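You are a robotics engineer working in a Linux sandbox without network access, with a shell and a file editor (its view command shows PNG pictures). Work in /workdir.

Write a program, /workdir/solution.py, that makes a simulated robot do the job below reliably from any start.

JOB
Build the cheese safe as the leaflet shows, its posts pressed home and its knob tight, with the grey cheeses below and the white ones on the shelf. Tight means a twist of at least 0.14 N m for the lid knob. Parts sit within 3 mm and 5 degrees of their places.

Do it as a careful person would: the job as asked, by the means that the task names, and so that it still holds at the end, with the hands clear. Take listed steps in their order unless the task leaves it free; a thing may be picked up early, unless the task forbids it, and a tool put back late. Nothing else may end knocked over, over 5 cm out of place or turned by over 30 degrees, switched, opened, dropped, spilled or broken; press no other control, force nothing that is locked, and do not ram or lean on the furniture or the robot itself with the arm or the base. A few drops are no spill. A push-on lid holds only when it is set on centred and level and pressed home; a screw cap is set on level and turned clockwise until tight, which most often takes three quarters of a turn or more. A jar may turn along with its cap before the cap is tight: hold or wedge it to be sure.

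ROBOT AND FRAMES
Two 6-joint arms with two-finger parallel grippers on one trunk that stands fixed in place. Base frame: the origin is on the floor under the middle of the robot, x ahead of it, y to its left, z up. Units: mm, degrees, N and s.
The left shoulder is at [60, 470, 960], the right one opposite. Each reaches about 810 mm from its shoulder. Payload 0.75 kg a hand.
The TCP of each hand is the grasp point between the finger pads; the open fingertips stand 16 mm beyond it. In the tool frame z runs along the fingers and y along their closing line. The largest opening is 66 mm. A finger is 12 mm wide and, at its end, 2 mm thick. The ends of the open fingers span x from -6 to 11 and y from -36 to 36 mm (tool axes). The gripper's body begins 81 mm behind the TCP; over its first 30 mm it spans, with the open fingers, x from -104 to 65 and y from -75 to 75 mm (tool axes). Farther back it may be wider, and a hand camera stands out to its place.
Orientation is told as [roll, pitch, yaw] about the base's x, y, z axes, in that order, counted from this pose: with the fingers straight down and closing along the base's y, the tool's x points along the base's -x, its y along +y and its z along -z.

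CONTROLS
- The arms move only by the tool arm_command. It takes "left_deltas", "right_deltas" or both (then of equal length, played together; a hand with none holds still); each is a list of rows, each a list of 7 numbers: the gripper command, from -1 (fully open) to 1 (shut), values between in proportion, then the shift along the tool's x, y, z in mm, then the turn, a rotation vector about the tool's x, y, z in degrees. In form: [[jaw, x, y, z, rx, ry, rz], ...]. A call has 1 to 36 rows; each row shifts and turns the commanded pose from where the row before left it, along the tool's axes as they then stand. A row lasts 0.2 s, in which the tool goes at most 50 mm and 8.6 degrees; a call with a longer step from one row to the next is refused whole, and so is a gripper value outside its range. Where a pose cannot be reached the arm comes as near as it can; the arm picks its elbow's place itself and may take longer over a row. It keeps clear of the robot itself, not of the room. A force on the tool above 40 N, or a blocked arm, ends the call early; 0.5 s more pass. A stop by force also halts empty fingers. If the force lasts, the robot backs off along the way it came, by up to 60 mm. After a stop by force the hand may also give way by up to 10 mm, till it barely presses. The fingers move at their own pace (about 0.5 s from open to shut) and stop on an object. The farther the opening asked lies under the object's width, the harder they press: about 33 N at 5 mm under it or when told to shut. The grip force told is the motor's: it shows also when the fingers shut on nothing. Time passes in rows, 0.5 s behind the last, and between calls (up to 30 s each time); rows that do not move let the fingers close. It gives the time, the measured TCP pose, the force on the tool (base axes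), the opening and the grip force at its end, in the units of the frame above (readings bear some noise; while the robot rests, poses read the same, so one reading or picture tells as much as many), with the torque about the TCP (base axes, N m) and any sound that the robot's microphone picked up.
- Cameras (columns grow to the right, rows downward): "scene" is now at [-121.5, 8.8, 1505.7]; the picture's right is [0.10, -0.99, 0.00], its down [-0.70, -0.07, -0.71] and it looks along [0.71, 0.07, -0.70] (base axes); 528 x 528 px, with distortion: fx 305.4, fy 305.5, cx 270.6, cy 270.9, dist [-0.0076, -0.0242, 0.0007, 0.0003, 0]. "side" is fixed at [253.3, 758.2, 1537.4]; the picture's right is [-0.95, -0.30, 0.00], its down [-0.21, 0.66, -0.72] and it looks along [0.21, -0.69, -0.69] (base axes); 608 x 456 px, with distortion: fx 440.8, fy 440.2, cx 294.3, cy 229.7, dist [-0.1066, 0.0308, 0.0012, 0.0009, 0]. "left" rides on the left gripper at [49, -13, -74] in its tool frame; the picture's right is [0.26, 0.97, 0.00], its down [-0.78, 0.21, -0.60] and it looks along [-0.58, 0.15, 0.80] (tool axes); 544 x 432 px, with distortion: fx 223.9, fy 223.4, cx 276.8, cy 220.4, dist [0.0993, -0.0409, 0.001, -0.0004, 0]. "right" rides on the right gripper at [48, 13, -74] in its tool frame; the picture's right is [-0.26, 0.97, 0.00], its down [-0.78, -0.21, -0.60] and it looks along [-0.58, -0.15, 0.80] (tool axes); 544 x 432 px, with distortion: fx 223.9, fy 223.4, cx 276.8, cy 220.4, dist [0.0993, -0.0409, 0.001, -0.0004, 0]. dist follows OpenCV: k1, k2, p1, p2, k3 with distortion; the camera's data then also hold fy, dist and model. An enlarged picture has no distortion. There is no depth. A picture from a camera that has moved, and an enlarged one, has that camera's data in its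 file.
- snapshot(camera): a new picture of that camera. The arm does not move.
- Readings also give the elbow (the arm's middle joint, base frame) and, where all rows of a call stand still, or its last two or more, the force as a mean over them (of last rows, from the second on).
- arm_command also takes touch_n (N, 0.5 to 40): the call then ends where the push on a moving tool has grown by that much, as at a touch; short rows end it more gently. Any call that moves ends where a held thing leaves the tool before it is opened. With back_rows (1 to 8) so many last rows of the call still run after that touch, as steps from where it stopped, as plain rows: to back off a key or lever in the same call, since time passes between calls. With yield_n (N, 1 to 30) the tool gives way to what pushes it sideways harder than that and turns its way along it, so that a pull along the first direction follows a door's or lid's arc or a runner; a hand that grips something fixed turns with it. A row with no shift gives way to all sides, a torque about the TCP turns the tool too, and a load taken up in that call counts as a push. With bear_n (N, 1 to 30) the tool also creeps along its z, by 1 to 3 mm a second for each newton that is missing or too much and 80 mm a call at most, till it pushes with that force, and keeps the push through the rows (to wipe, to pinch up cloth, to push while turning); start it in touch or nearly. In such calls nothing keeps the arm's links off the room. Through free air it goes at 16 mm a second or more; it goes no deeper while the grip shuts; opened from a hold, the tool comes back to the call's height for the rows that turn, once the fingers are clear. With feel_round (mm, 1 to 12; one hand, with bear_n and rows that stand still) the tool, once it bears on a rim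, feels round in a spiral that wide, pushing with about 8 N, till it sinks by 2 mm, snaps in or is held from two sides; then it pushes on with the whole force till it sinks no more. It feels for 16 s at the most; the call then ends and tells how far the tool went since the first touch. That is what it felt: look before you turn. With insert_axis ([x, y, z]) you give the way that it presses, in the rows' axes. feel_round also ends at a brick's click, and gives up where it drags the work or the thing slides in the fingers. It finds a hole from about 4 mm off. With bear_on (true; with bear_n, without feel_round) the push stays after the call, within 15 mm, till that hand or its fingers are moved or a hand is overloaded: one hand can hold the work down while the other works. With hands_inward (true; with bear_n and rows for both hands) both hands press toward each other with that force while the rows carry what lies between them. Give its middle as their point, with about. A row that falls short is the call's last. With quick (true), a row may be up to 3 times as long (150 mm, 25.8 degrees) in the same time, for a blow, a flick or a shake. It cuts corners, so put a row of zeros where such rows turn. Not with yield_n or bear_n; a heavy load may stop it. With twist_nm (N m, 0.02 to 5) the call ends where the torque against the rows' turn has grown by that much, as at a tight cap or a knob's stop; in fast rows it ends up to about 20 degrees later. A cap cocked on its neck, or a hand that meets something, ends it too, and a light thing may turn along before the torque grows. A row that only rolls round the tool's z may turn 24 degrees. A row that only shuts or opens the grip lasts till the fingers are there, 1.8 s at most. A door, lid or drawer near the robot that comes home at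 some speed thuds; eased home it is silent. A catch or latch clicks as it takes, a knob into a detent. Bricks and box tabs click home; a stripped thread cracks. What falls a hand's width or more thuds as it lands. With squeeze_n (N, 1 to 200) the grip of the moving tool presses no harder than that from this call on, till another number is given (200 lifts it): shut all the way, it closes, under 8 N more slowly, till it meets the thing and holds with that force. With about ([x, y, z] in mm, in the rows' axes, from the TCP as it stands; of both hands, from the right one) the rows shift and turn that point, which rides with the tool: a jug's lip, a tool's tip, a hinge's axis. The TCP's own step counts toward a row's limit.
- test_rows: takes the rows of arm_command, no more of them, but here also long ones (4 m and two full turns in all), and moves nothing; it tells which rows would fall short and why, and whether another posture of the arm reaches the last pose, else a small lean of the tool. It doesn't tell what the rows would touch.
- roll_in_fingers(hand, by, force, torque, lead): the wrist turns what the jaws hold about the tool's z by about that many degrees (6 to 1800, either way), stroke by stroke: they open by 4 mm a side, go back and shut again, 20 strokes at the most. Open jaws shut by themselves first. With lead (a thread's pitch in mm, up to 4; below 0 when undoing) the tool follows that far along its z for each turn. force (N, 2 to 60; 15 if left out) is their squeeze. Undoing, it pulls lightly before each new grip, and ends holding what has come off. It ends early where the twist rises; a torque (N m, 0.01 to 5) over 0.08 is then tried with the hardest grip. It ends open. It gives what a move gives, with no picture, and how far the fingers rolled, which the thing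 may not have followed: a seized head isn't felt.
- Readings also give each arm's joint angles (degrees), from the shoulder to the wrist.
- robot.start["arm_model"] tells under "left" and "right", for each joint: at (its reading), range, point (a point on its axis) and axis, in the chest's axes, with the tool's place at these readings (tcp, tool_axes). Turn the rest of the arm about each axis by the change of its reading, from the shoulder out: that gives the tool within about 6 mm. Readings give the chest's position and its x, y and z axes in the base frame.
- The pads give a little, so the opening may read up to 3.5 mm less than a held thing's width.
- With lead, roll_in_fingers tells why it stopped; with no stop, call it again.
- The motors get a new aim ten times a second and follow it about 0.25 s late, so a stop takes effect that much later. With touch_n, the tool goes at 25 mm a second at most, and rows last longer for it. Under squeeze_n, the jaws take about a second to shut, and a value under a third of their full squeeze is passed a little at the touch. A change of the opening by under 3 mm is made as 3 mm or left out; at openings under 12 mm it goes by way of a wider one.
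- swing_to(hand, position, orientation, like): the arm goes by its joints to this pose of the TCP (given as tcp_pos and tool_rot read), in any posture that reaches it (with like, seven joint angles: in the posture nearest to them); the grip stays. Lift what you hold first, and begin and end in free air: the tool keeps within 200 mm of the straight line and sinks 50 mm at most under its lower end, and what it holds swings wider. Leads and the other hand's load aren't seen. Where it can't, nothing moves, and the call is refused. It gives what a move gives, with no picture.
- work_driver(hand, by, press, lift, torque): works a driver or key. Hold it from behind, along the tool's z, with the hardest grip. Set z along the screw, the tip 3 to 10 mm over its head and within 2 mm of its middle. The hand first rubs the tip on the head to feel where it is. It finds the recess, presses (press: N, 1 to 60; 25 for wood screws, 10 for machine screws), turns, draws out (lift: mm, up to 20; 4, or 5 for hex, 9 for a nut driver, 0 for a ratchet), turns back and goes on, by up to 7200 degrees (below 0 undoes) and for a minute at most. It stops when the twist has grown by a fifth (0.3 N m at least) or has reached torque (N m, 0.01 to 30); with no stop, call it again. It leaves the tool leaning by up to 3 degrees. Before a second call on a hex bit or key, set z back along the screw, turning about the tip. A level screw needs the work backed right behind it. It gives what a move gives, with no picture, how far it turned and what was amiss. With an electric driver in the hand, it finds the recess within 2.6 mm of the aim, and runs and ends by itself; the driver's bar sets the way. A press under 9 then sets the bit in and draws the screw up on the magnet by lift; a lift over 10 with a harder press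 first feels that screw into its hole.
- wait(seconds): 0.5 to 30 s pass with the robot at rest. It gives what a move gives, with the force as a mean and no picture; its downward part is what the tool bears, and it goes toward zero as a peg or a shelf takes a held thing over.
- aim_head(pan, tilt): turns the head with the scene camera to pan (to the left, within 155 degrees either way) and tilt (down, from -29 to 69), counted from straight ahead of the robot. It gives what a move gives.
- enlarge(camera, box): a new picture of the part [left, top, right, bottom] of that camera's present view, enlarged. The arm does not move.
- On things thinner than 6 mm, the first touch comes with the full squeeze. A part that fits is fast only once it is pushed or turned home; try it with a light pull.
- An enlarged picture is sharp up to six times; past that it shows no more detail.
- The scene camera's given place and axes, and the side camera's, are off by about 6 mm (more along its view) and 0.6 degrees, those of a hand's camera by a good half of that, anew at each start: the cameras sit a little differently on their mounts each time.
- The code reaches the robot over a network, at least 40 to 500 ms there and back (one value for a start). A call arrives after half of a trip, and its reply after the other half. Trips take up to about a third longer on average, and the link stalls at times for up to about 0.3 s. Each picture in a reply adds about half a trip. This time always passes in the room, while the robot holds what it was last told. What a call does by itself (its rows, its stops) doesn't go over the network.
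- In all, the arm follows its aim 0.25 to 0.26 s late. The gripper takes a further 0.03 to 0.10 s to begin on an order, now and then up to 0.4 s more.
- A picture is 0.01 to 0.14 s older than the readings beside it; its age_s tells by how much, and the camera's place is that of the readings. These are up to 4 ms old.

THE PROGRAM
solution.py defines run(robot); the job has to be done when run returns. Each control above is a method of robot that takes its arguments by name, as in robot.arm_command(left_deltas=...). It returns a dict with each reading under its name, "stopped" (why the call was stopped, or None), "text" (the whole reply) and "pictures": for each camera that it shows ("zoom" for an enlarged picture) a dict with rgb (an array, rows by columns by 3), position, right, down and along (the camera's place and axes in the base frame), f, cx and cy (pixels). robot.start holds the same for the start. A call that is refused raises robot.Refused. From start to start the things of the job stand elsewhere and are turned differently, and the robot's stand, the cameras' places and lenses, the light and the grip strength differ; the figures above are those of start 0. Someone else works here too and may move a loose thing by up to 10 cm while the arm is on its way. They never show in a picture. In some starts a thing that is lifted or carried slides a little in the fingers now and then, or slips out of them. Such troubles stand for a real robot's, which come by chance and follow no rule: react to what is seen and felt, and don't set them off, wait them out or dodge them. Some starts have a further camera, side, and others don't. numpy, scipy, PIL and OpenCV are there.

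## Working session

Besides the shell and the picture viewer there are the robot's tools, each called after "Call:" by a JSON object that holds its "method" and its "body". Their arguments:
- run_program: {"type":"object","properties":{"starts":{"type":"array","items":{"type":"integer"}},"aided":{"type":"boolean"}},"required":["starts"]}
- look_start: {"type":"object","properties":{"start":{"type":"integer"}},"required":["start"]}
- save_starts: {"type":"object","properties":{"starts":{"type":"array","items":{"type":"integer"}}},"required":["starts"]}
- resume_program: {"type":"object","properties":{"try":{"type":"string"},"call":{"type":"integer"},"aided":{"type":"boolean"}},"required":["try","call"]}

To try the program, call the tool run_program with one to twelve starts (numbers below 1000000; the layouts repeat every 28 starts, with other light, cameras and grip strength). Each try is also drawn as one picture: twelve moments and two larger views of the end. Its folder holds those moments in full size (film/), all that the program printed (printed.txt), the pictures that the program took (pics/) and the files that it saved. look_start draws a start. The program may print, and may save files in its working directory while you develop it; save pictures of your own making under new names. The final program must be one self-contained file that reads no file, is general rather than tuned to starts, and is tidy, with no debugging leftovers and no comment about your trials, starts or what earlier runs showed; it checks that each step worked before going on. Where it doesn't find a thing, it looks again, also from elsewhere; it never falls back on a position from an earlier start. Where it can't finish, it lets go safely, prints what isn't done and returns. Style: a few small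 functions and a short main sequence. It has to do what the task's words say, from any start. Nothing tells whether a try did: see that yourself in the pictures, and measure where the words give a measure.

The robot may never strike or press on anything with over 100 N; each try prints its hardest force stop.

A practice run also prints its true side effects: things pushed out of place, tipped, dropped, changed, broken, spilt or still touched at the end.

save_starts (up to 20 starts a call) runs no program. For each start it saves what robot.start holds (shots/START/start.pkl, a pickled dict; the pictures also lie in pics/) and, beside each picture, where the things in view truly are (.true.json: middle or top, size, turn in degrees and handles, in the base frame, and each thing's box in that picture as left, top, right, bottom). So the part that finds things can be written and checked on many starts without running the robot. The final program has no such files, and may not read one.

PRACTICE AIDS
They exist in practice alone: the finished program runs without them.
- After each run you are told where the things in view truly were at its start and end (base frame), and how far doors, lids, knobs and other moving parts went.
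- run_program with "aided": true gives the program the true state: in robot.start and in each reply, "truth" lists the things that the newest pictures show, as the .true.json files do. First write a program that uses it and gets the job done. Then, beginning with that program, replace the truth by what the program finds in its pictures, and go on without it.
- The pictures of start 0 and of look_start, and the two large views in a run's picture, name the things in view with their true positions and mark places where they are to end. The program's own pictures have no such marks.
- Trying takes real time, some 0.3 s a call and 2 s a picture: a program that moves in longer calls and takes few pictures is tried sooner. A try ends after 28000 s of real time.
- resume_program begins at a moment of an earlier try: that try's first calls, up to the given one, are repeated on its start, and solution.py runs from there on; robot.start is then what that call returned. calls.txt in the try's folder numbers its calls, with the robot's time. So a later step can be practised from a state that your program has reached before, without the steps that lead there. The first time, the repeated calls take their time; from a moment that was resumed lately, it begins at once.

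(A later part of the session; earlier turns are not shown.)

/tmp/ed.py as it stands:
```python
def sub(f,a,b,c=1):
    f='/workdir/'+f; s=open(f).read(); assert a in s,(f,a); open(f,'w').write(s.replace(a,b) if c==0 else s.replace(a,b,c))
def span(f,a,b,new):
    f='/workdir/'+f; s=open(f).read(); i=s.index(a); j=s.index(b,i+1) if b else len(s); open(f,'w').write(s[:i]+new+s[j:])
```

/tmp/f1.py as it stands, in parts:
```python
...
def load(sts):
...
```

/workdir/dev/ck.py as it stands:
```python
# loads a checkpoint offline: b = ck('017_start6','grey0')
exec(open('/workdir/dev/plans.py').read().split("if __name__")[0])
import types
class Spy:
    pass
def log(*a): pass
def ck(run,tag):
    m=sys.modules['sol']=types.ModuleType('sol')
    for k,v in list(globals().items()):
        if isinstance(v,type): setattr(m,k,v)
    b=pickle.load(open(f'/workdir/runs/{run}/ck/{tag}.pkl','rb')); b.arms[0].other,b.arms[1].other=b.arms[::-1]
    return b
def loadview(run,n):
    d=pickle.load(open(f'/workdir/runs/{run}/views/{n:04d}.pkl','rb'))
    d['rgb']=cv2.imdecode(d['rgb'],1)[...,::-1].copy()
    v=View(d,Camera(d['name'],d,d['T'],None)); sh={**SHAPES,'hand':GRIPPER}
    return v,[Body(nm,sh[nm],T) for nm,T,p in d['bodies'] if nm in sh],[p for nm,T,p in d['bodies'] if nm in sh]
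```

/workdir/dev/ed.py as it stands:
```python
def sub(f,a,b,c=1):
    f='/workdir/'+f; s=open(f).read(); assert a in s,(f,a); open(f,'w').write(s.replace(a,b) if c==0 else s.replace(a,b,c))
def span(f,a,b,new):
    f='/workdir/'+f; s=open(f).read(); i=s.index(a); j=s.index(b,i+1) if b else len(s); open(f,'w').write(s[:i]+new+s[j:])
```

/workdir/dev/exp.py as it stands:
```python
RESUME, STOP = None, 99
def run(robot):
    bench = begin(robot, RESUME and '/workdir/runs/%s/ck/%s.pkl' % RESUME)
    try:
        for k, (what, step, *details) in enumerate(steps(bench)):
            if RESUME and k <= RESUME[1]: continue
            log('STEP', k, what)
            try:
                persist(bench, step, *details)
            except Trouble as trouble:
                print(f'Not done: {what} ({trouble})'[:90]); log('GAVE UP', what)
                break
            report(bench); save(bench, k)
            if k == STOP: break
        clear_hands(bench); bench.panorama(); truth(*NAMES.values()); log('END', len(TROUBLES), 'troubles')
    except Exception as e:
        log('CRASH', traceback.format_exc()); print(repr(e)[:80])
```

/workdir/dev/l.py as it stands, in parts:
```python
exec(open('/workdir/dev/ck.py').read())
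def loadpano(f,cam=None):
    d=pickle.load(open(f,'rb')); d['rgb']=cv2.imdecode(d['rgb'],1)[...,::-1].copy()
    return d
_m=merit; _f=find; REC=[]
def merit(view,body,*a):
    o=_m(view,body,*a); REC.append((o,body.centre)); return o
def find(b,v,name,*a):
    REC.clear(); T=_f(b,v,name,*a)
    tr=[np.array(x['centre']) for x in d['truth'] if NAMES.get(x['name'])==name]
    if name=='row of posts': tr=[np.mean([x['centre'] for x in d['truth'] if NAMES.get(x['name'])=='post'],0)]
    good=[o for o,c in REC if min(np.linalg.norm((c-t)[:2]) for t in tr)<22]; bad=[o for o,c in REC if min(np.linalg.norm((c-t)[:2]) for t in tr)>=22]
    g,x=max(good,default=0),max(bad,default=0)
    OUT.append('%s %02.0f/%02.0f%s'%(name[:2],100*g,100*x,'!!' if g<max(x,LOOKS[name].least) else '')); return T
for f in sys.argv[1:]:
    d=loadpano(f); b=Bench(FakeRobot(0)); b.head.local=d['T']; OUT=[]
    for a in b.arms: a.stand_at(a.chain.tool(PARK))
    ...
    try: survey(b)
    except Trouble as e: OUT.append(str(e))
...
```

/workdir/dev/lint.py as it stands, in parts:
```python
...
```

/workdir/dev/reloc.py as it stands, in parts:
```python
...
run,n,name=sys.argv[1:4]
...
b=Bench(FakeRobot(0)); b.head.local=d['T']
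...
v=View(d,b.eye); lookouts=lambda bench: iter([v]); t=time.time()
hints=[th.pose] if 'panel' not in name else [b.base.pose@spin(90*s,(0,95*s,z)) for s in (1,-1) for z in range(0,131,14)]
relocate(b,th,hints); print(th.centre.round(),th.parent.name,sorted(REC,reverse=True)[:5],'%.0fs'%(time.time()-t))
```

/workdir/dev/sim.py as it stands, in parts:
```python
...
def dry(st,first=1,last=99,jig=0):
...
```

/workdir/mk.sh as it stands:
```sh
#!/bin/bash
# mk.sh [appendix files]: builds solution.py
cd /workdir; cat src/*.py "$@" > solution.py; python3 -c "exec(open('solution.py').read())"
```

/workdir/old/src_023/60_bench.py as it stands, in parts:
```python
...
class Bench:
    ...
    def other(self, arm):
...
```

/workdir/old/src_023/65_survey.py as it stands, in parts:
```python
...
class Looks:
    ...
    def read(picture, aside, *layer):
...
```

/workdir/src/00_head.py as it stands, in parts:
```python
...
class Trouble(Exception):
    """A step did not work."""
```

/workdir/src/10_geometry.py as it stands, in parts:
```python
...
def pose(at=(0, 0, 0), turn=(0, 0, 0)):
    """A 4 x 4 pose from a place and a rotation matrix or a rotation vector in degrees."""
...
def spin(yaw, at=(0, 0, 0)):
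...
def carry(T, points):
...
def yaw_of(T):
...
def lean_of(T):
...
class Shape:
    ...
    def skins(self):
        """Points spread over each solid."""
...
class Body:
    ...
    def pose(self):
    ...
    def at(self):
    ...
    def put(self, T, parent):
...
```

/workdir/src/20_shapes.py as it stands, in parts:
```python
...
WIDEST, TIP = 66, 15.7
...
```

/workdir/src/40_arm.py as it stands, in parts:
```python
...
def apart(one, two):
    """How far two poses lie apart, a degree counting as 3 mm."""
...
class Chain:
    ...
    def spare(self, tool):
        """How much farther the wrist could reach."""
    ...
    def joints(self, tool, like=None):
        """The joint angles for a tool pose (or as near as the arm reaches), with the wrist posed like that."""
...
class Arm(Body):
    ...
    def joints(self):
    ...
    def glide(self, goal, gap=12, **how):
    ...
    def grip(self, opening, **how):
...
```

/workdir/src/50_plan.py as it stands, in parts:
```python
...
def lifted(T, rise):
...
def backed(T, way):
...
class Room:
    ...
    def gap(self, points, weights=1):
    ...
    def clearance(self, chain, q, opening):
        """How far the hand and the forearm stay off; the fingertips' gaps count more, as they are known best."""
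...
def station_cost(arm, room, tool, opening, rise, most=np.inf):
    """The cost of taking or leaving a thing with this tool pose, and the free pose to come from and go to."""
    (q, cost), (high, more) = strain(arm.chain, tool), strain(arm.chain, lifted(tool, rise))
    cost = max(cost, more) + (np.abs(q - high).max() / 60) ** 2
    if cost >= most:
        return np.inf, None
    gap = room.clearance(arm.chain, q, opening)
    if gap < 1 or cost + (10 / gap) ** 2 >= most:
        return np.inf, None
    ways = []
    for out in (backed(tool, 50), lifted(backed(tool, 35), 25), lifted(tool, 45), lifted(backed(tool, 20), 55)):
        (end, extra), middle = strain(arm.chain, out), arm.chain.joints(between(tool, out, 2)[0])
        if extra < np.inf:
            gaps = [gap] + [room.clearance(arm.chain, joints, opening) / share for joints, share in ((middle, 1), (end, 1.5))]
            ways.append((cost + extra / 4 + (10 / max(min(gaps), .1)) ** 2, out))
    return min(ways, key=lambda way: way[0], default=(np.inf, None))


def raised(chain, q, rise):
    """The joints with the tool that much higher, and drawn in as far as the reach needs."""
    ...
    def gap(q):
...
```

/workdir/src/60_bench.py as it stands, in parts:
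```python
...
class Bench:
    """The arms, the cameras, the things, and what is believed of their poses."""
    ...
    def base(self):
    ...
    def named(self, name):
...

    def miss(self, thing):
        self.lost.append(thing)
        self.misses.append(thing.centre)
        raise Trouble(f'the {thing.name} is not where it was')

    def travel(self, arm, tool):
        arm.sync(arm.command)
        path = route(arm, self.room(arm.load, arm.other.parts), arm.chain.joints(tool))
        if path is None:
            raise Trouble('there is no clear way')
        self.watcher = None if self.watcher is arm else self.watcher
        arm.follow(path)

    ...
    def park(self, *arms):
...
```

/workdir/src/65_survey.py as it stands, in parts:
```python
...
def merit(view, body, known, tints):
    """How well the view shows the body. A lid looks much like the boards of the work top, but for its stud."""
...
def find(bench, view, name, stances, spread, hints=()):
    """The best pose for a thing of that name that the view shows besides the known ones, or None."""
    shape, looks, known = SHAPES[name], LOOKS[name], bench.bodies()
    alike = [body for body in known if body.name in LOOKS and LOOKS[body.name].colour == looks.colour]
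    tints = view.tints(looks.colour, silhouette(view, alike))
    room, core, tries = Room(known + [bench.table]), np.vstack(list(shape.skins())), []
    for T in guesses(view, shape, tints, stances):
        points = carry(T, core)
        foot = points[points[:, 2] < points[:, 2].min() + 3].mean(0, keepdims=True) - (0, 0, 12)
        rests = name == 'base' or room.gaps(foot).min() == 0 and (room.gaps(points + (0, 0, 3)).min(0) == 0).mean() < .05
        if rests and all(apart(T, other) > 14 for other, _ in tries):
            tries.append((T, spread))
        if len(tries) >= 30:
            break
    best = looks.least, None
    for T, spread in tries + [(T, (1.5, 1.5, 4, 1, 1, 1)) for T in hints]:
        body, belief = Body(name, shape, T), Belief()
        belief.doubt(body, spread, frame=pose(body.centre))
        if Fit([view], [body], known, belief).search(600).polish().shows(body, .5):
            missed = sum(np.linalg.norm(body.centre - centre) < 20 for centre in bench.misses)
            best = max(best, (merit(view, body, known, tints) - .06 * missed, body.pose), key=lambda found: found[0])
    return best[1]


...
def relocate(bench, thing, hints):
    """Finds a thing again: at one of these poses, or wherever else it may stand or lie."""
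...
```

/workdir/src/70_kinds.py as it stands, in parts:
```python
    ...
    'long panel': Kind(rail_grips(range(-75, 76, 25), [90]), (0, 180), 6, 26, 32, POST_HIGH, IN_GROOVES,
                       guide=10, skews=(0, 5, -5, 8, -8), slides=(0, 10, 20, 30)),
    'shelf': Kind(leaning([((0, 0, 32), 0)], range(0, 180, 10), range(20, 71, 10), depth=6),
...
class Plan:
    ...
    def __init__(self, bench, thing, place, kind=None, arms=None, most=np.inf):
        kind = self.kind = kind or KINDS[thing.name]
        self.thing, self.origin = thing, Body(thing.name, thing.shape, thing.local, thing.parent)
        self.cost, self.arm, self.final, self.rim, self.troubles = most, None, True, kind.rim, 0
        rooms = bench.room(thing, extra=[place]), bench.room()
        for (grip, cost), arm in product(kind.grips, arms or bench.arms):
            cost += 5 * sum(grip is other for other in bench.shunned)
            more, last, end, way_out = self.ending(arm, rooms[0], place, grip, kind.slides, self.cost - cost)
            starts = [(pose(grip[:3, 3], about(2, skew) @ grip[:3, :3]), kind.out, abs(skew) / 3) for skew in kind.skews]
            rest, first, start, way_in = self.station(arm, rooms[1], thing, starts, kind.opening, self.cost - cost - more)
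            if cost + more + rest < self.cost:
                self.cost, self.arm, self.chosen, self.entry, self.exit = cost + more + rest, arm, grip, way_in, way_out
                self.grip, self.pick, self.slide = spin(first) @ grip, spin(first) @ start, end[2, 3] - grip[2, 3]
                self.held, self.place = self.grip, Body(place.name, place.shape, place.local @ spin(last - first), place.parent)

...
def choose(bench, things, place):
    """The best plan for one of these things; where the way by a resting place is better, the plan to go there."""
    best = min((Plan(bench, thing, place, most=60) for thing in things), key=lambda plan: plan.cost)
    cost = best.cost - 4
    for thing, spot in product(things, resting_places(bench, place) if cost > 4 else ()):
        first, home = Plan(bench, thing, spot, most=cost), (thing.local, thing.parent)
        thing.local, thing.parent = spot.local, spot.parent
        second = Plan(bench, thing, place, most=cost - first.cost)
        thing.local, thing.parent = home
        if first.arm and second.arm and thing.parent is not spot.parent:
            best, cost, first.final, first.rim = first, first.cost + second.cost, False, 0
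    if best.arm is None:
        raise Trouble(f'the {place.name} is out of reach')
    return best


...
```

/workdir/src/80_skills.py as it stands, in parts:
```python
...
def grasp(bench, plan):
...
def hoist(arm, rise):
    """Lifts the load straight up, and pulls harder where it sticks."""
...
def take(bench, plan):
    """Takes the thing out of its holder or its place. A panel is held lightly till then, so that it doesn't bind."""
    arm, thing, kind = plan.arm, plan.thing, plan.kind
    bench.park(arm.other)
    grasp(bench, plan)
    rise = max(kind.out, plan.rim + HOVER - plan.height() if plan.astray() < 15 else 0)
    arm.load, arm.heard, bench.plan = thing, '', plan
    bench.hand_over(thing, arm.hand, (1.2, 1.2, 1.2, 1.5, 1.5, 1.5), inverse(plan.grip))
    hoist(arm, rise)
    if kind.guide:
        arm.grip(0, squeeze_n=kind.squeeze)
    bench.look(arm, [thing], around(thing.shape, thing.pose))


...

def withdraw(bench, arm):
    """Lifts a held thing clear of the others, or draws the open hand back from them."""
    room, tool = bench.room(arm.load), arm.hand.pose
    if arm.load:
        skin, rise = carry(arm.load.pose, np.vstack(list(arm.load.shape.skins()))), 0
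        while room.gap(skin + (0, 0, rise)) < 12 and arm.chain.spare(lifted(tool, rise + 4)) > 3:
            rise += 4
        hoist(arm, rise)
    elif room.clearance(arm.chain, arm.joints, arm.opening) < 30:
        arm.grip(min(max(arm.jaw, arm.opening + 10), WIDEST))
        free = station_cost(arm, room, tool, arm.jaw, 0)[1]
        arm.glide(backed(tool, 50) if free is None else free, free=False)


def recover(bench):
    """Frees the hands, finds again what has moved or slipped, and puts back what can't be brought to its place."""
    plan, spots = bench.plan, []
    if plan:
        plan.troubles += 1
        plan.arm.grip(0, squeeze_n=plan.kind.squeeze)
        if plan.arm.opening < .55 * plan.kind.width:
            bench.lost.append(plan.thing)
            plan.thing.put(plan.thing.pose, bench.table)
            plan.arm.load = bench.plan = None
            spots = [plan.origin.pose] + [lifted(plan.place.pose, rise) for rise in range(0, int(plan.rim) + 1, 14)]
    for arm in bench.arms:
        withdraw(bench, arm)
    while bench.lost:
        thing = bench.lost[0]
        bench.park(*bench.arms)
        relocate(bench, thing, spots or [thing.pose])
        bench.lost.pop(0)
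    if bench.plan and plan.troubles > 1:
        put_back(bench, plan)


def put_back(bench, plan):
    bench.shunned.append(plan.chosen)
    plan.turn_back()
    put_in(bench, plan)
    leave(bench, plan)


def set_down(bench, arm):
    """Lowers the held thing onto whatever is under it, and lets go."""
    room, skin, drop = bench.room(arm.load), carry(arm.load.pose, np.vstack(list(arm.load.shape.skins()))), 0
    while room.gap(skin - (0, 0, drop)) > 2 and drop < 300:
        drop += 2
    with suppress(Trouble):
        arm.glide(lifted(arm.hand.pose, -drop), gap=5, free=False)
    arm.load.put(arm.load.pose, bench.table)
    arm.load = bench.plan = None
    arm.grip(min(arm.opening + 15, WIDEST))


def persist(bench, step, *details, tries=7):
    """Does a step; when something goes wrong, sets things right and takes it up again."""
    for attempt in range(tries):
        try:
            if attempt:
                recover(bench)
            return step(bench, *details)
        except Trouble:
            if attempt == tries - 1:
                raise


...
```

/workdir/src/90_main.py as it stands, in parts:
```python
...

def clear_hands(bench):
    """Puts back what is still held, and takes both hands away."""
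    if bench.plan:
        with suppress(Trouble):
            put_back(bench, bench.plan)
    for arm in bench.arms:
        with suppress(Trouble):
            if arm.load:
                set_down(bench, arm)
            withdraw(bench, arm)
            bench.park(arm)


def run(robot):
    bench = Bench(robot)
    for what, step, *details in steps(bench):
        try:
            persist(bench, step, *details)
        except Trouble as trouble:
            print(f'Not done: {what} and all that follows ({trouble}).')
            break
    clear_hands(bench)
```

```bash
cd /workdir; cat > /tmp/e5.py <<'EOF'
exec(open('/workdir/dev/ed.py').read())
f='src/65_survey.py'
sub(f,"""            missed = sum(np.linalg.norm(body.centre - centre) < 20 for centre in bench.misses)
            best = max(best, (merit(view, body, known, tints) - .06 * missed, body.pose), key=lambda found: found[0])
""","""            against = (lean_of(T) > 45) + sum(apart(body.pose, missed) < 40 for missed in bench.misses)
            best = max(best, (merit(view, body, known, tints) - .04 * against, body.pose), key=lambda found: found[0])
""")
f='src/60_bench.py'
span(f,"    def miss(","    def travel(","""    def miss(self, thing, why='is not where it was'):
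        self.lost.append(thing)
        self.misses.append(thing.pose)
        raise Trouble(f'the {thing.name} {why}')

""")
sub('src/70_kinds.py',"        raise Trouble(f'the {place.name} is out of reach')\n","        bench.miss(things[0], 'is out of reach')\n")
f='src/80_skills.py'
span(f,"def recover(","def put_back(",'''def recover(bench):
    """Frees the hands, finds again what has moved or slipped, and puts back what can't be brought to its place."""
    plan, hints = bench.plan, []
    if plan:
        plan.troubles += 1
        plan.arm.grip(0, squeeze_n=plan.kind.squeeze)
        if plan.arm.opening < .55 * plan.kind.width:
            give_up(bench, plan)
        elif plan.troubles > 4:
            set_down(bench, plan)
        hints = [plan.origin.pose] + [lifted(plan.place.pose, rise) for rise in np.arange(0, plan.rim + 1, 14)]
    for arm in bench.arms:
        withdraw(bench, arm)
    while bench.lost:
        bench.park(*bench.arms)
        relocate(bench, bench.lost[0], [bench.lost[0].pose] + hints * (plan is not None and plan.thing is bench.lost[0]))
        bench.lost.pop(0)
    if bench.plan and plan.troubles > 1:
        put_back(bench, plan)


def give_up(bench, plan):
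    """The thing is no longer in the hand, and has to be found again."""
    plan.thing.put(plan.thing.pose, bench.table)
    plan.arm.load = bench.plan = None
    bench.lost.append(plan.thing)


''')
span(f,"def set_down(","def persist(",'''def set_down(bench, plan):
    """Lowers the held thing onto whatever is under it, and lets go."""
    arm = plan.arm
    with suppress(Trouble):
        arm.glide(lifted(arm.hand.pose, free_run(bench, arm, -2, lambda gap: gap > 2)), gap=5, free=False)
    give_up(bench, plan)
    arm.grip(plan.kind.release)


''')
span(f,"def withdraw(","def recover(",'''def free_run(bench, arm, step, going):
    """How far the load goes up or down, step by step and within reach, while its gap to the other things is such."""
    room, skin, rise = bench.room(arm.load), carry(arm.load.pose, np.vstack(list(arm.load.shape.skins()))), 0
    while going(room.gap(skin + (0, 0, rise))) and arm.chain.spare(lifted(arm.hand.pose, rise + step)) > 3:
        rise += step
    return rise


def withdraw(bench, arm):
    """Lifts a held thing clear of the others, or draws the open hand back from them."""
    room, tool = bench.room(), arm.hand.pose
    if arm.load:
        hoist(arm, free_run(bench, arm, 4, lambda gap: gap < 12))
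    elif room.clearance(arm.chain, arm.joints, arm.opening) < 30:
        arm.grip(min(max(arm.jaw, arm.opening + 10), WIDEST))
        free = station_cost(arm, room, tool, arm.jaw, 0)[1]
        arm.glide(backed(tool, 50) if free is None else free, free=False)


''')
sub(f,"*details, tries=7)","*details, tries=10)")
span('src/90_main.py',"def clear_hands(","def run(",'''def clear_hands(bench):
    """Puts back or sets down what is still held, and takes both hands away."""
    for let_go in (put_back, set_down):
        if bench.plan:
            with suppress(Trouble):
                let_go(bench, bench.plan)
    for arm in bench.arms:
        with suppress(Trouble):
            withdraw(bench, arm)
            bench.park(arm)


''')
sub('dev/reloc.py',"[b.base.pose@spin(90*s,(0,95*s,z)) for s in (1,-1) for z","[b.base.pose@pose((65*s,0,z)) for s in (1,-1) for z")
EOF
python3 /tmp/e5.py; ./mk.sh; python3 dev/lint.py; python3 dev/reloc.py 023_start29 0610 'long panel' 0; (timeout 560 python3 dev/sim.py 1,99,0 $(seq 0 13) > /tmp/o1 2>&1 & timeout 560 python3 dev/sim.py 1,99,0 $(seq 14 27) > /tmp/o2 2>&1; wait); cat /tmp/o1 /tmp/o2 | sed 's/| [0-9]* [lr]\/[0-4] //g'
```

```text
unused ['run']
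unused attrs ['part']
truth [array([580., 134., 980.]), array([ 665., -120.,  848.])] [array([ 578.,  130., 1020.]), array([ 662., -120.,  849.])]
0 y0 81 r/2 | 7 l/5 | 8 lg6/1 | 9 rg-47/5 | 13 lg58/10 | 14 rg-58/9 | 17 21s
1 y0 133 r/3 | 8 lg6/1 | 9 rg-46/7 | 13 lg8/10 | 14 rg-83/11 | 15 r>/4 l/2 | 16 r>/1 l/1 | 17 29s
2 y0 30 r/2 | 7 l/5 | 8 lg6/2 | 9 rg-7/2 | 12 l/7 spare=9 | 13 lg83/11 spare=9 | 14 rg-58/9 | 17 22s
3 y0 30 r/2 | 7 l/5 | 8 lg6/2 | 9 rg-7/2 | 12 l/7 spare=9 | 13 lg83/11 spare=9 | 14 rg-58/9 | 17 23s
4 y0 30 r/2 | 7 l/9 | 8 lg6/2 | 9 rg-7/2 | 12 l/7 spare=9 | 13 lg83/11 spare=9 | 14 rg-58/9 | 17 28s
5 y0 30 r/2 | 7 l/5 | 8 lg6/2 | 9 rg-7/2 | 12 l/7 spare=9 | 13 lg83/11 spare=9 | 14 rg-58/9 | 17 23s
6 y0 -20 r/2 | 7 l>/1 r/2 load=5 | 8 lg7/2 | 9 rg-7/2 | 12 l>/1 r/3 | 13 rg-83/11 | 14 lg8/9 | 17 34s
7 y0 30 r/2 | 7 l/5 | 8 lg6/2 | 9 rg-7/2 | 12 l/7 spare=9 | 13 lg83/11 spare=9 | 14 rg-58/9 | 17 22s
8 y0 30 r/2 | 7 l>/2 l/5 | 8 lg6/2 | 9 rg-7/2 | 12 l/7 spare=9 | 13 lg83/11 spare=9 | 14 rg-58/9 | 17 30s
9 y0 30 r/2 | 7 l/5 | 8 lg6/2 | 9 rg-7/2 | 12 l/7 spare=9 | 13 lg83/11 spare=9 | 14 rg-58/9 | 17 23s
10 y0 30 r/2 | 7 l/5 | 8 lg6/2 | 9 rg-7/2 | 12 l/7 spare=9 | 13 lg83/11 spare=9 | 14 rg-58/9 | 17 23s
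11 y0 30 r/2 | 7 l/5 | 8 lg6/2 | 9 rg-7/2 | 12 l/7 spare=9 | 13 lg83/11 spare=9 | 14 rg-58/9 | 17 22s
12 y0 81 r/2 | 8 lg6/1 | 9 rg-47/5 | 13 lg58/10 | 14 rg-58/9 | 17 22s
13 y0 30 r/2 | 7 l/5 | 8 lg6/2 | 9 rg-7/2 | 12 l/7 spare=9 | 13 lg83/11 spare=9 | 14 rg-58/9 | 17 19s
14 y0 81 r/2 | 8 lg6/1 | 9 rg-47/5 | 13 lg58/10 | 14 rg-58/9 | 17 23s
15 y0 30 r/2 | 7 l/10 | 8 lg6/2 | 9 rg-7/2 | 12 l/7 spare=9 | 13 lg83/11 spare=9 | 14 rg-58/9 | 17 27s
16 y0 -20 r/2 | 7 l>/1 r/2 load=5 | 8 lg7/2 | 9 rg-7/2 | 12 l>/1 r/3 | 13 rg-83/11 | 14 lg8/9 | 17 36s
17 y0 30 r/2 | 7 l/5 | 8 lg6/2 | 9 rg-7/2 | 12 l/7 spare=9 | 13 lg83/11 spare=9 | 14 rg-58/9 | 17 23s
18 y0 134 r/3 | 8 lg6/1 | 9 rg-46/7 | 13 lg8/10 | 14 rg-83/11 | 15 r>/4 l/2 !s no clear way@travel<grasp<grasp l/4 !s no clear way@travel<grasp<grasp l/4 !s no clear way@travel<grasp<grasp GAVEUP 29s
19 y0 133 r/3 | 8 lg6/1 | 9 rg-46/7 | 13 lg8/10 | 14 rg-83/11 | 16 r>/1 l/1 | 17 28s
20 y0 30 r/2 | 7 l/8 | 8 lg6/2 | 9 rg-7/2 | 12 l/7 spare=9 | 13 lg83/11 spare=9 | 14 rg-58/9 | 17 22s
21 y0 30 r/2 | 7 l>/2 l/5 load=5 | 8 lg6/2 | 9 rg-7/2 | 12 l/7 spare=9 | 13 lg83/11 spare=9 | 14 rg-58/9 | 17 29s
22 y0 -71 r/2 | 6 r/6 | 7 l>/1 r/2 load=5 | 8 lg7/4 | 9 rg-6/1 | 11 l>/1 r/3 load=5 | 12 l>/1 r/3 load=5 | 13 rg-58/10 | 14 lg58/9 | 17 48s
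23 y0 30 r/2 | 7 l/5 | 8 lg6/2 | 9 rg-7/2 | 12 l/7 spare=9 | 13 lg83/11 spare=9 | 14 rg-58/9 | 17 23s
24 y0 30 r/2 | 7 l>/2 l/5 load=5 | 8 lg6/2 | 9 rg-7/2 | 12 l/7 spare=9 | 13 lg83/11 spare=9 | 14 rg-58/9 | 17 29s
25 y0 30 r/2 | 7 l>/1 l/5 load=5 | 8 lg6/2 | 9 rg-7/2 | 12 l/7 spare=9 | 13 lg83/11 spare=9 | 14 rg-58/9 | 17 26s
26 y0 30 r/2 | 7 l/5 | 8 lg6/2 | 9 rg-7/2 | 12 l/7 spare=9 | 13 lg83/11 spare=9 | 14 rg-58/9 | 17 18s
27 y0 30 r/2 | 7 l>/2 l/5 load=5 | 8 lg6/2 | 9 rg-7/2 | 12 l/7 spare=9 | 13 lg83/11 spare=9 | 14 rg-58/9 | 17 25sTraceback (most recent call last):
  File "/workdir/dev/reloc.py", line 16, in <module>
    relocate(b,th,hints); print(th.centre.round(),th.parent.name,sorted(REC,reverse=True)[:5],'%.0fs'%(time.time()-t))
    ~~~~~~~~^^^^^^^^^^^^
  File "/workdir/src/65_survey.py", line 175, in relocate
    raise Trouble(f'the {thing.name} is nowhere to be seen')
Trouble: the long panel is nowhere to be seen
```

```bash
cd /workdir; cat > /tmp/r.py <<'EOF'
exec(open('/workdir/dev/sim.py').read().split("if __name__")[0])
_r=route
def route(arm,room,goal,least=.2):
    o=_r(arm,room,goal,least)
    if o is None:
        ch=arm.chain; print('start',arm.joints,'goal',goal,ch.tool(goal)[:3,3],'gap',room.clearance(ch,goal,arm.jaw),'lid',B.named('lid')[0].at,yaw_of(B.named('lid')[0].pose), 'other',arm.other.hand.at)
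        for r in range(28,200,28): q=raised(ch,goal,r); print(r,q,ch.tool(q)[:3,3],room.clearance(ch,q,arm.jaw))
        tools=_r(arm,room,goal,-1)
        print([round(room.clearance(ch,ch.joints(T),arm.jaw)) for T in tools]); sys.exit()
    return o
dry(18,15,15,0)
EOF
python3 /tmp/r.py; cat >> dev/reloc.py <<'EOF'
EOF
python3 - <<'EOF'
import pickle,cv2
d=pickle.load(open('/workdir/runs/023_start29/pano/0610.pkl','rb')); im=cv2.imdecode(d['rgb'],1); cv2.imwrite('/tmp/m.png',cv2.resize(im[:450,450:1100],None,fx=1.5,fy=1.5))
print([(t['name'],t['centre'],t['tilt'],t['yaw']) for t in d['truth'] if 'long' in t['name'] or 'base' in t['name']], d['bodies'][0][1][:3,3])
EOF
```

```text
18 y0 130 | 15 r>/4 l/2 4s
[('cheese safe base', [518.0, 131.0, 805.0], 0, -90.0), ('long panel', [580.0, 134.0, 980.0], 28, -92.0), ('long panel', [665.0, -120.0, 848.0], 0, -90.0)] [513.23875536 131.24418468 827.52412452]
```

View /tmp/m.png

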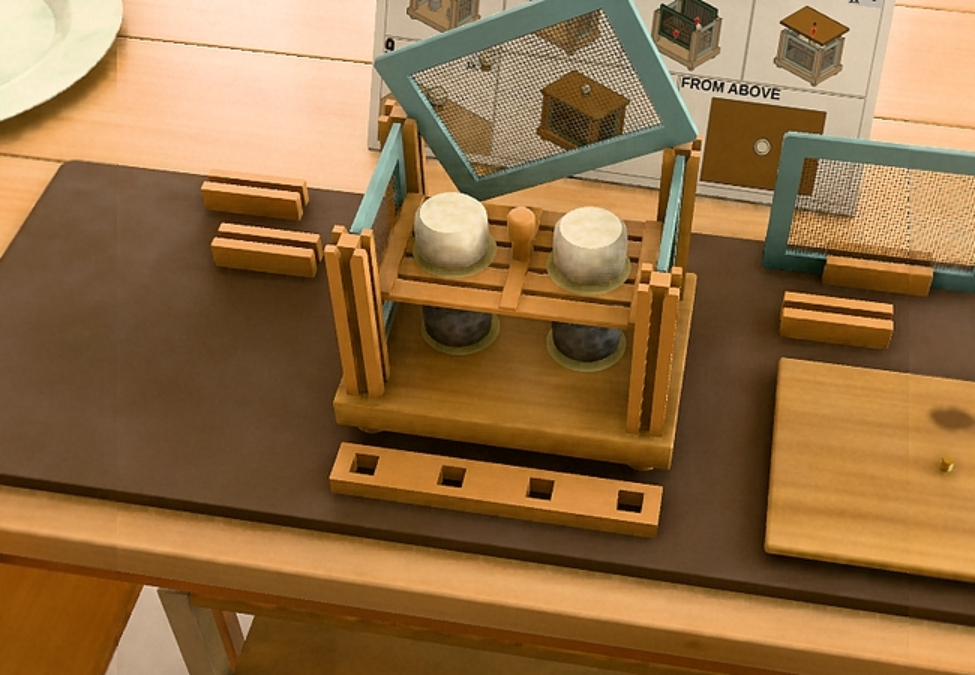

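```bash
cd /workdir; sed -i 's/dry(18,15,15,0)/dry(18,1,15,0)/' /tmp/r.py; python3 /tmp/r.py
```

```text
18 y0 134 | 1 l/1 | 2 l/2 | 3 l/1 | 4 l/1 | 5 l/2 r/3 | 6 l/1 | 7 l/2 | 8 lg6/1 | 9 rg-46/7 | 10 l/1 | 11 l/2 | 12 l/2 | 13 lg8/10 | 14 rg-83/11 | 15 r>/4 l/2 20s
```

```bash
cd /workdir; sed -i 's/dry(18,1,15,0)/dry(18,1,16,0)/; s/B.named(.lid.)\[0\].at,/B.named("knob")[0].at,/' /tmp/r.py; python3 /tmp/r.py
```

```text
start [ 30.56  27.63  59.12  12.85  77.85 139.55] goal [ 56.48  56.54  56.39 -60.87  16.34  68.27] [ 501.5  -107.74  858.6 ] gap 12.790878338391932 lid [ 503. -109.  784.] 0.0 other [ 410.63 -689.1  1135.15]
28 [ 56.48  53.83  56.08 -52.68  18.    59.7 ] [ 501.5  -107.74  886.6 ] 12.790878338391988
56 [ 56.48  51.48  55.07 -45.34  20.21  51.94] [ 501.5  -107.74  914.6 ] 6.8036317709543495
84 [ 56.48  49.52  53.31 -39.03  22.96  45.16] [ 501.5  -107.74  942.6 ] 8.961677845992837
112 [ 56.48  48.02  50.72 -33.73  26.26  39.33] [ 501.5  -107.74  970.6 ] 29.096351040382515
140 [ 56.48  47.05  47.16 -29.31  30.13  34.32] [ 501.5  -107.74  998.6 ] 40.0
168 [ 56.48  46.78  42.32 -25.59  34.67  29.92] [ 501.5  -107.74 1026.6 ] 40.0
196 [ 56.48  44.33  41.5  -23.73  37.64  27.61] [ 497.14 -101.16 1054.6 ] 40.0
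[40, 40, 40, 40, 40, 40, 40, 40, 40, 40, 40, 40, 40, 40, 40, 39, 26, 27, 21, 18, 18, 25, 29, 19, 9, 2, 7, 12, 13, 13, 13]
```

```bash
cd /workdir; cat > /tmp/e6.py <<'EOF'
exec(open('/workdir/dev/ed.py').read())
f='src/50_plan.py'
sub(f,"""            gaps = [gap] + [room.clearance(arm.chain, joints, opening) / share for joints, share in ((middle, 1), (end, 1.5))]
""","""            stops = (middle, 1), (end, 1.5), (raised(arm.chain, end, 35), 2), (raised(arm.chain, end, 70), 2)
            gaps = [gap] + [room.clearance(arm.chain, joints, opening) / share for joints, share in stops]
""")
f='src/80_skills.py'
sub(f,"""    bench.park(arm.other)
    grasp(bench, plan)
    rise""","""    bench.park(arm.other)
    bench.shunned.append(plan.chosen)
    grasp(bench, plan)
    bench.shunned.pop()
    rise""")
sub(f,"""    for attempt in range(tries):
""","""    bench.shunned = []
    for attempt in range(tries):
""")
EOF
python3 /tmp/e6.py; (timeout 570 python3 dev/sim.py 1,99,0 18 1 19 22 6 0 2 4 8 15 20 > /tmp/o1 2>&1 & timeout 570 python3 dev/sim.py 1,99,5 18 1 19 22 16 12 3 5 21 26 27 > /tmp/o2 2>&1; wait); cat /tmp/o1 /tmp/o2 | sed 's/| [0-9]* [lr]\/[0-3] //g'
```

```text
18 y0 134 r/3 | 8 lg6/1 | 9 rg-46/7 | 13 lg8/10 | 14 rg-83/11 | 15 r>/4 l/2 | 16 l/7 | 17 27s
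1 y0 133 r/3 | 8 lg6/1 | 9 rg-46/7 | 13 lg8/10 | 14 rg-83/11 | 15 r>/4 l/2 | 16 r>/1 l/1 | 17 32s
19 y0 133 r/3 | 8 lg6/1 | 9 rg-46/7 | 13 lg8/10 | 14 rg-83/11 | 15 l/5 | 16 r>/1 l/1 | 17 27s
22 y0 -71 r/2 | 6 r/6 | 7 l>/1 r/2 load=5 | 8 lg7/4 | 9 rg-6/1 | 11 l>/1 r/3 load=5 | 12 l>/1 r/3 load=5 | 13 rg-58/10 | 14 lg58/9 | 17 46s
6 y0 -20 r/2 | 6 l/4 | 7 l>/1 r/2 load=5 | 8 lg7/2 | 9 rg-7/2 | 12 l>/1 r/3 | 13 rg-83/11 | 14 lg8/9 | 17 35s
0 y0 81 r/2 | 7 l/5 | 8 lg6/1 | 9 rg-47/5 | 13 lg58/10 | 14 rg-58/9 | 15 r/4 | 17 24s
2 y0 30 r/2 | 7 l/5 | 8 lg6/2 | 9 rg-7/2 | 12 l/7 spare=9 | 13 lg83/11 spare=9 | 14 rg-58/9 | 17 23s
4 y0 30 r/2 | 7 l/9 | 8 lg6/2 | 9 rg-7/2 | 12 l/7 spare=9 | 13 lg83/11 spare=9 | 14 rg-58/9 | 17 28s
8 y0 30 r/2 | 7 l>/2 l/5 | 8 lg6/2 | 9 rg-7/2 | 12 l/7 spare=9 | 13 lg83/11 spare=9 | 14 rg-58/9 | 17 30s
15 y0 30 r/2 | 7 l/10 | 8 lg6/2 | 9 rg-7/2 | 12 l/7 spare=9 | 13 lg83/11 spare=9 | 14 rg-58/9 | 17 29s
20 y0 30 r/2 | 7 l/8 | 8 lg6/2 | 9 rg-7/2 | 12 l/7 spare=9 | 13 lg83/11 spare=9 | 14 rg-58/9 | 17 23s
18 y0 128 r/3 | 8 lg6/1 | 9 rg-46/7 | 13 lg8/9 | 14 rg-83/10 | 15 r>/4 l/2 | 16 r/5 spare=9 | 17 26s
1 y0 137 r/3 | 8 lg6/1 | 9 rg-46/8 | 13 lg8/11 spare=9 | 14 rg-83/11 | 15 r>/4 l/2 | 16 r>/1 l/1 | 17 31s
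19 y0 138 r/3 | 8 lg6/1 | 9 rg-46/8 | 13 lg8/10 | 14 rg-83/11 | 15 l/4 !s no clear way@travel<put_in<mount !s no clear way@travel<put_in<mount l/4 | 16 r>/1 l/1 | 17 31s
22 y0 -77 r/2 | 6 r/5 | 7 l>/1 r/1 load=5 | 8 lg7/4 | 9 rg-6/1 | 10 l/4 | 11 l/8 spare=7 load=3 | 12 l>/1 r/2 load=5 | 13 rg-33/9 | 14 lg58/8 | 17 44s
16 y0 -17 r/2 | 7 l>/1 r/2 | 8 lg7/2 | 9 rg-7/2 | 12 l>/1 r/3 | 13 rg-83/10 | 14 lg7/7 | 17 35s
12 y0 86 | 2 r/4 r/2 | 7 l/4 | 8 lg6/1 | 9 rg-47/5 | 13 lg58/11 | 14 rg-58/9 | 15 r/4 | 17 24s
Traceback (most recent call last):
  File "/workdir/dev/sim.py", line 62, in <module>
    for st in sys.argv[2:]: dry(int(st),first,last,jig)
                            ~~~^^^^^^^^^^^^^^^^^^^^^^^^
  File "/workdir/dev/sim.py", line 56, in dry
    try: persist(B,step,*d,tries=3)
         ~~~~~~~^^^^^^^^^^^^^^^^^^^
  File "/workdir/src/80_skills.py", line 228, in persist
    recover(bench)
    ~~~~~~~^^^^^^^
  File "/workdir/src/80_skills.py", line 193, in recover
    relocate(bench, bench.lost[0], [bench.lost[0].pose] + hints * (plan is not None and plan.thing is bench.lost[0]))
    ~~~~~~~~^^^^^^^^^^^^^^^^^^^^^^^^^^^^^^^^^^^^^^^^^^^^^^^^^^^^^^^^^^^^^^^^^^^^^^^^^^^^^^^^^^^^^^^^^^^^^^^^^^^^^^^^^
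  File "/workdir/src/65_survey.py", line 168, in relocate
    for view in lookouts(bench):
                ~~~~~~~~^^^^^^^
  File "/workdir/src/65_survey.py", line 111, in lookouts
    yield bench.panorama()
          ~~~~~~~~~~~~~~^^
  File "/workdir/src/60_bench.py", line 90, in panorama
    tiles = [self.robot.enlarge(camera='scene', box=[k * side, top, (k + 1) * side, top + side])['pictures']['zoom']
             ^^^^^^^^^^^^^^^^^^
AttributeError: 'FakeRobot' object has no attribute 'enlarge'
```

```bash
cd /workdir; cat >> dev/sim.py <<'EOF'
EOF
sed -i 's/^_w=Bench.watch/def relocate(b,t,h): OUT.append("reloc")\n_w=Bench.watch/; s/print(st,.y0.,round(B.base.at\[1\]),/print(st,"y0",round(B.base.at[1]),off[:3,3].round(),/' dev/sim.py
cat > /tmp/r.py <<'EOF'
exec(open('/workdir/dev/sim.py').read().split("if __name__")[0])
_r=route
def route(arm,room,goal,least=.2):
    o=_r(arm,room,goal,least)
    if o is None and least==.2:
        ch=arm.chain; print('start',arm.joints,arm.hand.at,'goal',goal,ch.tool(goal)[:3,3],'gap',room.clearance(ch,goal,arm.jaw), 'other',arm.other.hand.at)
        load=[carry(arm.load.local,p) for p in arm.load.shape.skins()]
        for q0 in (arm.joints,goal):
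          for r in range(0,200,28): q=raised(ch,q0,r); print(r,q,ch.tool(q)[:3,3],round(room.clearance(ch,q,arm.jaw)),round(room.gap(carry(ch.tool(q),load[0]))))
        tools=_r(arm,room,goal,-1)
        print([(round(room.clearance(ch,ch.joints(T),arm.jaw)),round(room.gap(carry(T,load[0]))),round(T[2,3]),round(lean_of(T@arm.load.local))) for T in tools]); sys.exit()
    return o
dry(19,1,15,5)
EOF
python3 /tmp/r.py & python3 dev/sim.py 1,99,5 3 5 21 26 27 | sed 's/| [0-9]* [lr]\/[0-3] //g'; wait
```

```text
start [  64.41   59.92   44.53  -40.32   48.69 -115.57] [ 440.94 -100.68  839.87] goal [20.92 40.07 51.16 44.01 88.48 89.81] [ 515.95  147.22 1000.87] gap 40.0 other [ 410.63 -689.1  1135.15]
0 [  64.41   59.92   44.53  -40.32   48.69 -115.57] [ 440.94 -100.68  839.87] 40 27
28 [  64.41   57.77   43.31  -38.53   51.3  -118.36] [ 440.94 -100.68  867.87] 40 37
56 [  64.41   55.93   41.5   -36.83   54.19 -121.17] [ 440.69 -100.16  895.87] 40 40
84 [  64.41   53.16   41.5   -35.69   56.43 -123.17] [438.74 -96.07 923.87] 40 40
112 [  64.41   50.35   41.5   -34.66   58.72 -125.08] [436.17 -90.71 951.87] 40 40
140 [  64.41   47.52   41.5   -33.74   61.07 -126.92] [432.97 -84.03 979.87] 40 33
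168 [  64.41   44.64   41.5   -32.91   63.47 -128.71] [ 429.12  -75.98 1007.87] 40 39
196 [  64.41   41.71   41.5   -32.16   65.94 -130.45] [ 424.58  -66.5  1035.87] 40 40
0 [20.92 40.07 51.16 44.01 88.48 89.81] [ 515.95  147.22 1000.87] 40 22
28 [20.92 40.3  45.39 44.04 92.46 93.66] [ 515.95  147.22 1028.87] 40 40
56 [20.92 39.47 41.5  44.28 95.85 96.96] [ 510.67  149.23 1056.87] 40 40
84 [20.92 36.42 41.5  44.54 98.03 99.1 ] [ 498.03  154.07 1084.87] 40 40
112 [ 20.92  33.29  41.5   44.9  100.25 101.34] [ 483.59  159.58 1112.87] 40 40
140 [ 20.92  30.05  41.5   45.36 102.54 103.68] [ 467.2   165.85 1140.87] 40 40
168 [ 20.92  26.69  41.5   45.95 104.89 106.15] [ 448.64  172.95 1168.87] 40 40
196 [ 20.92  23.17  41.5   46.68 107.32 108.8 ] [ 427.59  180.99 1196.87] 40 40
[(32, 15, 841, 6), (18, 0, 843, 12), (7, 0, 844, 18), (4, 0, 846, 23), (3, 0, 848, 29), (3, 0, 850, 34), (0, 0, 852, 38), (0, 0, 854, 42), (0, 0, 857, 46), (0, 0, 860, 49), (0, 0, 864, 52), (0, 0, 868, 55), (0, 0, 872, 57), (0, 0, 876, 58), (0, 0, 881, 58), (0, 0, 886, 58), (0, 0, 892, 58), (0, 0, 898, 57), (0, 0, 905, 55), (0, 0, 912, 53), (0, 0, 920, 50), (0, 0, 928, 47), (0, 0, 936, 44), (0, 0, 945, 40), (16, 0, 954, 36), (40, 0, 964, 31), (40, 0, 974, 26), (40, 0, 984, 21), (40, 0, 995, 16), (40, 10, 1006, 11), (40, 29, 1017, 6), (40, 40, 1029, 0), (40, 40, 1020, 0), (40, 31, 1010, 0), (40, 22, 1001, 0)]
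3 y0 17 [ 10. -13.   1.] r/2 | 7 l>/1 r/5 | 8 lg7/2 | 9 rg-7/2 | 12 l/8 | 13 !s out of reach@choose<mount<persist reloc !s out of reach@choose<mount<persist reloc !s out of reach@choose<mount<persist GAVEUP 29s
5 y0 24 [-4. -7. -1.] r/2 | 7 l/5 | 8 lg6/2 | 9 rg-7/2 | 12 l/7 spare=8 | 13 lg83/10 spare=8 | 14 rg-7/7 | 17 23s
21 y0 38 [ 2.  8. -4.] r/2 | 7 l>/2 l/5 load=5 | 8 lg6/2 | 9 rg-7/3 | 12 l/6 | 13 lg58/11 | 14 rg-58/9 | 17 30s
26 y0 15 [-10. -15.   3.] r/2 | 7 l/6 | 8 lg7/2 | 9 rg-7/2 | 12 l/8 | 13 lg83/10 | 14 rg-7/6 | 17 24s
27 y0 34 [6. 4. 2.] r/2 | 7 l>/2 l/5 load=5 | 8 lg7/2 | 9 rg-7/3 | 12 l/8 | 13 lg58/13 | 14 rg-58/9 | 17 30s
```

```bash
cd /workdir; cat > /tmp/e7.py <<'EOF'
exec(open('/workdir/dev/ed.py').read())
f='src/70_kinds.py'
sub(f,"skews=(0, 5, -5, 8, -8)","skews=(0, 5, -5, 8, -8, 12, -12)")
sub(f,"""            if cost + more + rest < self.cost:
""","""            if start is not None:
                ends = [arm.chain.joints(body.pose @ spin(turn) @ grip) for body, turn in ((thing, first), (place, last))]
                rest += (np.abs(ends[0] - ends[1]).max() / 140) ** 4
            if cost + more + rest < self.cost:
""")
EOF
python3 /tmp/e7.py; (timeout 570 python3 dev/sim.py 1,99,0 18 1 19 22 6 0 2 4 8 15 20 > /tmp/o1 2>&1 & timeout 570 python3 dev/sim.py 1,99,5 18 1 19 22 16 12 3 5 21 26 27 > /tmp/o2 2>&1; wait); cat /tmp/o1 /tmp/o2 | sed 's/| [0-9]* [lr]\/[0-3] //g'
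```

```text
18 y0 134 [-0. -0.  0.] r/3 | 7 l/4 | 8 lg-0/3 | 9 rg-46/12 | 13 lg8/10 | 14 rg-83/11 | 15 r>/5 l/2 | 16 l/8 | 17 32s
1 y0 133 [0. 0. 0.] r/3 | 7 l/4 | 8 lg-0/3 | 9 rg-46/12 | 13 lg8/10 | 14 rg-83/11 | 15 r>/5 l/2 | 16 r>/1 l/1 | 17 36s
19 y0 133 [-0.  0.  0.] r/3 | 7 l/4 | 8 lg-0/3 | 9 rg-46/12 | 13 lg8/10 | 14 rg-83/11 | 15 l/5 | 16 r>/1 l/1 | 17 31s
22 y0 -71 [-0. -0. -0.] r/2 | 6 r/6 | 7 l>/3 r/3 load=5 | 8 lg8/7 | 9 rg-1/3 | 10 l/4 | 11 l>/1 r/4 load=5 | 12 l>/1 r/3 load=5 | 13 rg-58/10 | 14 lg58/9 | 17 53s
6 y0 -20 [ 0.  0. -0.] r/2 | 6 l/4 | 7 l>/3 r/3 load=5 | 8 lg2/4 | 9 rg-1/4 | 12 l>/2 r/3 | 13 rg-83/11 | 14 lg8/9 | 17 40s
0 y0 81 [ 0. -0.  0.] | 2 r/4 r/2 | 7 l/7 | 8 lg1/3 | 9 rg-8/7 | 13 lg58/10 | 14 rg-58/9 | 15 r/5 | 17 26s
2 y0 30 [ 0. -0. -0.] r/2 | 7 l/5 | 8 lg1/4 | 9 rg-2/5 | 12 l/7 spare=9 | 13 lg83/11 spare=9 | 14 rg-58/9 | 17 27s
4 y0 30 [-0. -0.  0.] r/2 | 7 l/9 | 8 lg1/4 | 9 rg-2/5 | 12 l/7 spare=9 | 13 lg83/11 spare=9 | 14 rg-58/9 | 17 33s
8 y0 30 [-0. -0. -0.] r/2 | 7 l>/4 l/5 load=5 | 8 lg1/4 | 9 rg-2/5 | 12 l/7 spare=9 | 13 lg83/11 spare=9 | 14 rg-58/9 | 17 37s
15 y0 30 [-0. -0.  0.] r/2 | 7 l/10 | 8 lg1/4 | 9 rg-2/5 | 12 l/7 spare=9 | 13 lg83/11 spare=9 | 14 rg-58/9 | 17 33s
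20 y0 30 [-0.  0.  0.] r/2 | 7 l/8 | 8 lg1/4 | 9 rg-2/5 | 12 l/7 spare=9 | 13 lg83/11 spare=9 | 14 rg-58/9 | 17 33s
18 y0 128 [-2. -6.  2.] r/3 | 7 l/4 | 8 lg-0/3 | 9 rg-46/12 | 13 lg8/9 | 14 rg-83/10 | 15 r>/4 l/2 | 16 r/6 spare=9 | 17 31s
1 y0 137 [2. 4. 1.] r/3 | 7 l/4 | 8 lg-0/3 | 9 rg-46/13 | 13 lg8/11 spare=9 | 14 rg-58/11 | 15 r>/5 l/2 | 16 r>/1 l/1 | 17 37s
19 y0 138 [-2.  5.  1.] r/3 | 7 l/4 | 8 lg-0/3 | 9 rg-46/12 | 13 lg8/10 | 14 rg-83/11 | 15 l/5 | 16 r>/3 l/1 | 17 32s
22 y0 -77 [-7. -6. -3.] r/2 | 6 r/5 | 7 l>/3 r/3 load=5 | 8 lg8/7 | 9 rg0/3 | 10 l/4 | 11 l/8 spare=7 load=3 | 12 l>/1 r/3 load=5 | 13 rg-33/9 | 14 lg58/8 | 17 53s
16 y0 -17 [-3.  3.  3.] r/2 | 6 l/4 | 7 l>/3 r/3 | 8 lg2/4 | 9 rg-2/4 | 12 r/5 | 13 rg-83/10 | 14 lg7/7 | 17 32s
12 y0 86 [-0.  5.  2.] | 2 r/5 spare=9 r/2 | 7 l/5 | 8 lg1/3 | 9 rg-28/7 | 13 lg58/11 | 14 rg-58/9 | 15 r/5 | 17 26s
3 y0 17 [ 10. -13.   1.] r/2 | 7 l>/3 r/6 load=5 | 8 lg2/4 | 9 rg-2/5 | 12 l/8 | 13 lg83/13 | 14 rg-58/10 | 17 40s
5 y0 24 [-4. -7. -1.] r/2 | 7 l/5 | 8 lg1/4 | 9 rg-2/4 | 12 l/7 spare=9 | 13 lg83/10 spare=9 | 14 rg-7/7 | 17 26s
21 y0 38 [ 2.  8. -4.] r/2 | 7 l>/3 l/5 load=5 | 8 lg1/4 | 9 rg-22/6 | 12 l/6 | 13 lg83/11 | 14 rg-58/9 | 17 37s
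26 y0 15 [-10. -15.   3.] r/2 | 7 l/6 | 8 lg1/4 | 9 rg-2/4 | 12 l/9 | 13 lg83/10 | 14 rg-7/6 | 17 32s
27 y0 34 [6. 4. 2.] r/2 | 7 l/12 | 8 lg1/4 | 9 rg-22/6 | 12 l/8 | 13 lg83/12 | 14 rg-58/10 | 17 33s
```

```bash
cd /workdir; sed -i 's|rest += (np.abs(ends\[0\] - ends\[1\]).max() / 140) \*\* 4|rest += max(np.abs(ends[0] - ends[1]).max() - 185, 0) / 3|' src/70_kinds.py; (timeout 570 python3 dev/sim.py 1,99,0 18 19 22 2 > /tmp/o1 2>&1 & timeout 570 python3 dev/sim.py 1,99,5 19 1 12 6 > /tmp/o2 2>&1; wait); cat /tmp/o1 /tmp/o2 | sed 's/| [0-9]* [lr]\/[0-3] //g'; ./mk.sh dev/debug.py dev/exp.py; python3 dev/lint.py
```

```text
18 y0 134 [-0. -0.  0.] r/3 | 8 lg2/2 | 9 rg-46/15 | 13 lg8/10 | 14 rg-83/11 | 15 r>/4 l/2 | 16 l/7 | 17 33s
19 y0 133 [-0.  0.  0.] r/3 | 8 lg2/2 | 9 rg-46/15 | 13 lg8/10 | 14 rg-83/11 | 15 l/5 | 16 r>/1 l/1 | 17 31s
22 y0 -71 [-0. -0. -0.] r/2 | 6 r/6 | 7 l>/3 r/2 load=5 | 8 lg23/5 | 9 rg-2/2 | 11 l>/1 r/3 load=5 | 12 l>/1 r/3 load=5 | 13 rg-58/10 | 14 lg58/9 | 17 52s
2 y0 30 [ 0. -0. -0.] r/2 | 7 l/5 | 8 lg2/2 | 9 rg-7/3 | 12 l/7 spare=9 | 13 lg83/11 spare=9 | 14 rg-58/9 | 17 25s
19 y0 138 [-2.  5.  1.] r/3 | 8 lg2/2 | 9 rg-46/15 | 13 lg8/10 | 14 rg-83/11 | 15 l/4 | 16 r>/2 l/1 | 17 32s
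1 y0 137 [2. 4. 1.] r/3 | 8 lg2/2 | 9 rg-46/15 | 13 lg8/11 spare=9 | 14 rg-58/11 | 15 r>/4 l/2 | 16 r>/1 l/1 | 17 37s
12 y0 86 [-0.  5.  2.] | 2 r/5 spare=9 r/2 | 7 l/5 | 8 lg2/2 | 9 rg-47/5 | 13 lg58/11 | 14 rg-58/9 | 15 r/4 | 17 25s
6 y0 -11 [ 5.  9. -6.] r/2 | 6 l/4 | 7 l>/1 r/3 | 8 lg2/3 | 9 rg-2/2 | 12 l>/1 r/4 | 13 rg-83/12 | 14 lg7/9 | 17 37s
unused ['run', 'LOG', 'finish']
unused attrs ['wrapper', 'call', 'part']
```

```bash
cd /workdir; python3 - <<'EOF'
exec(open('/workdir/dev/ed.py').read())
span('src/70_kinds.py',"            if start is not None:","            if cost + more + rest < self.cost:","")
EOF
./mk.sh dev/debug.py dev/exp.py; python3 dev/sim.py 1,99,0 2 | cut -c1-250; rm -rf old/src_024; cp -r src old/src_024; df -h /workdir | tail -1; du -sh runs
```

```text
2 y0 30 [ 0. -0. -0.] | 1 l/1 | 2 r/2 | 3 l/1 | 4 r/1 | 5 l/2 r/2 | 6 l/2 | 7 l/5 | 8 lg6/2 | 9 rg-7/2 | 10 l/1 | 11 l/2 | 12 l/7 spare=9 | 13 lg83/11 spare=9 | 14 rg-58/9 | 15 r/3 | 16 r/1 | 17 24s
/dev/vda        252G  6.8G   75G   9% /
5.2G	runs
```

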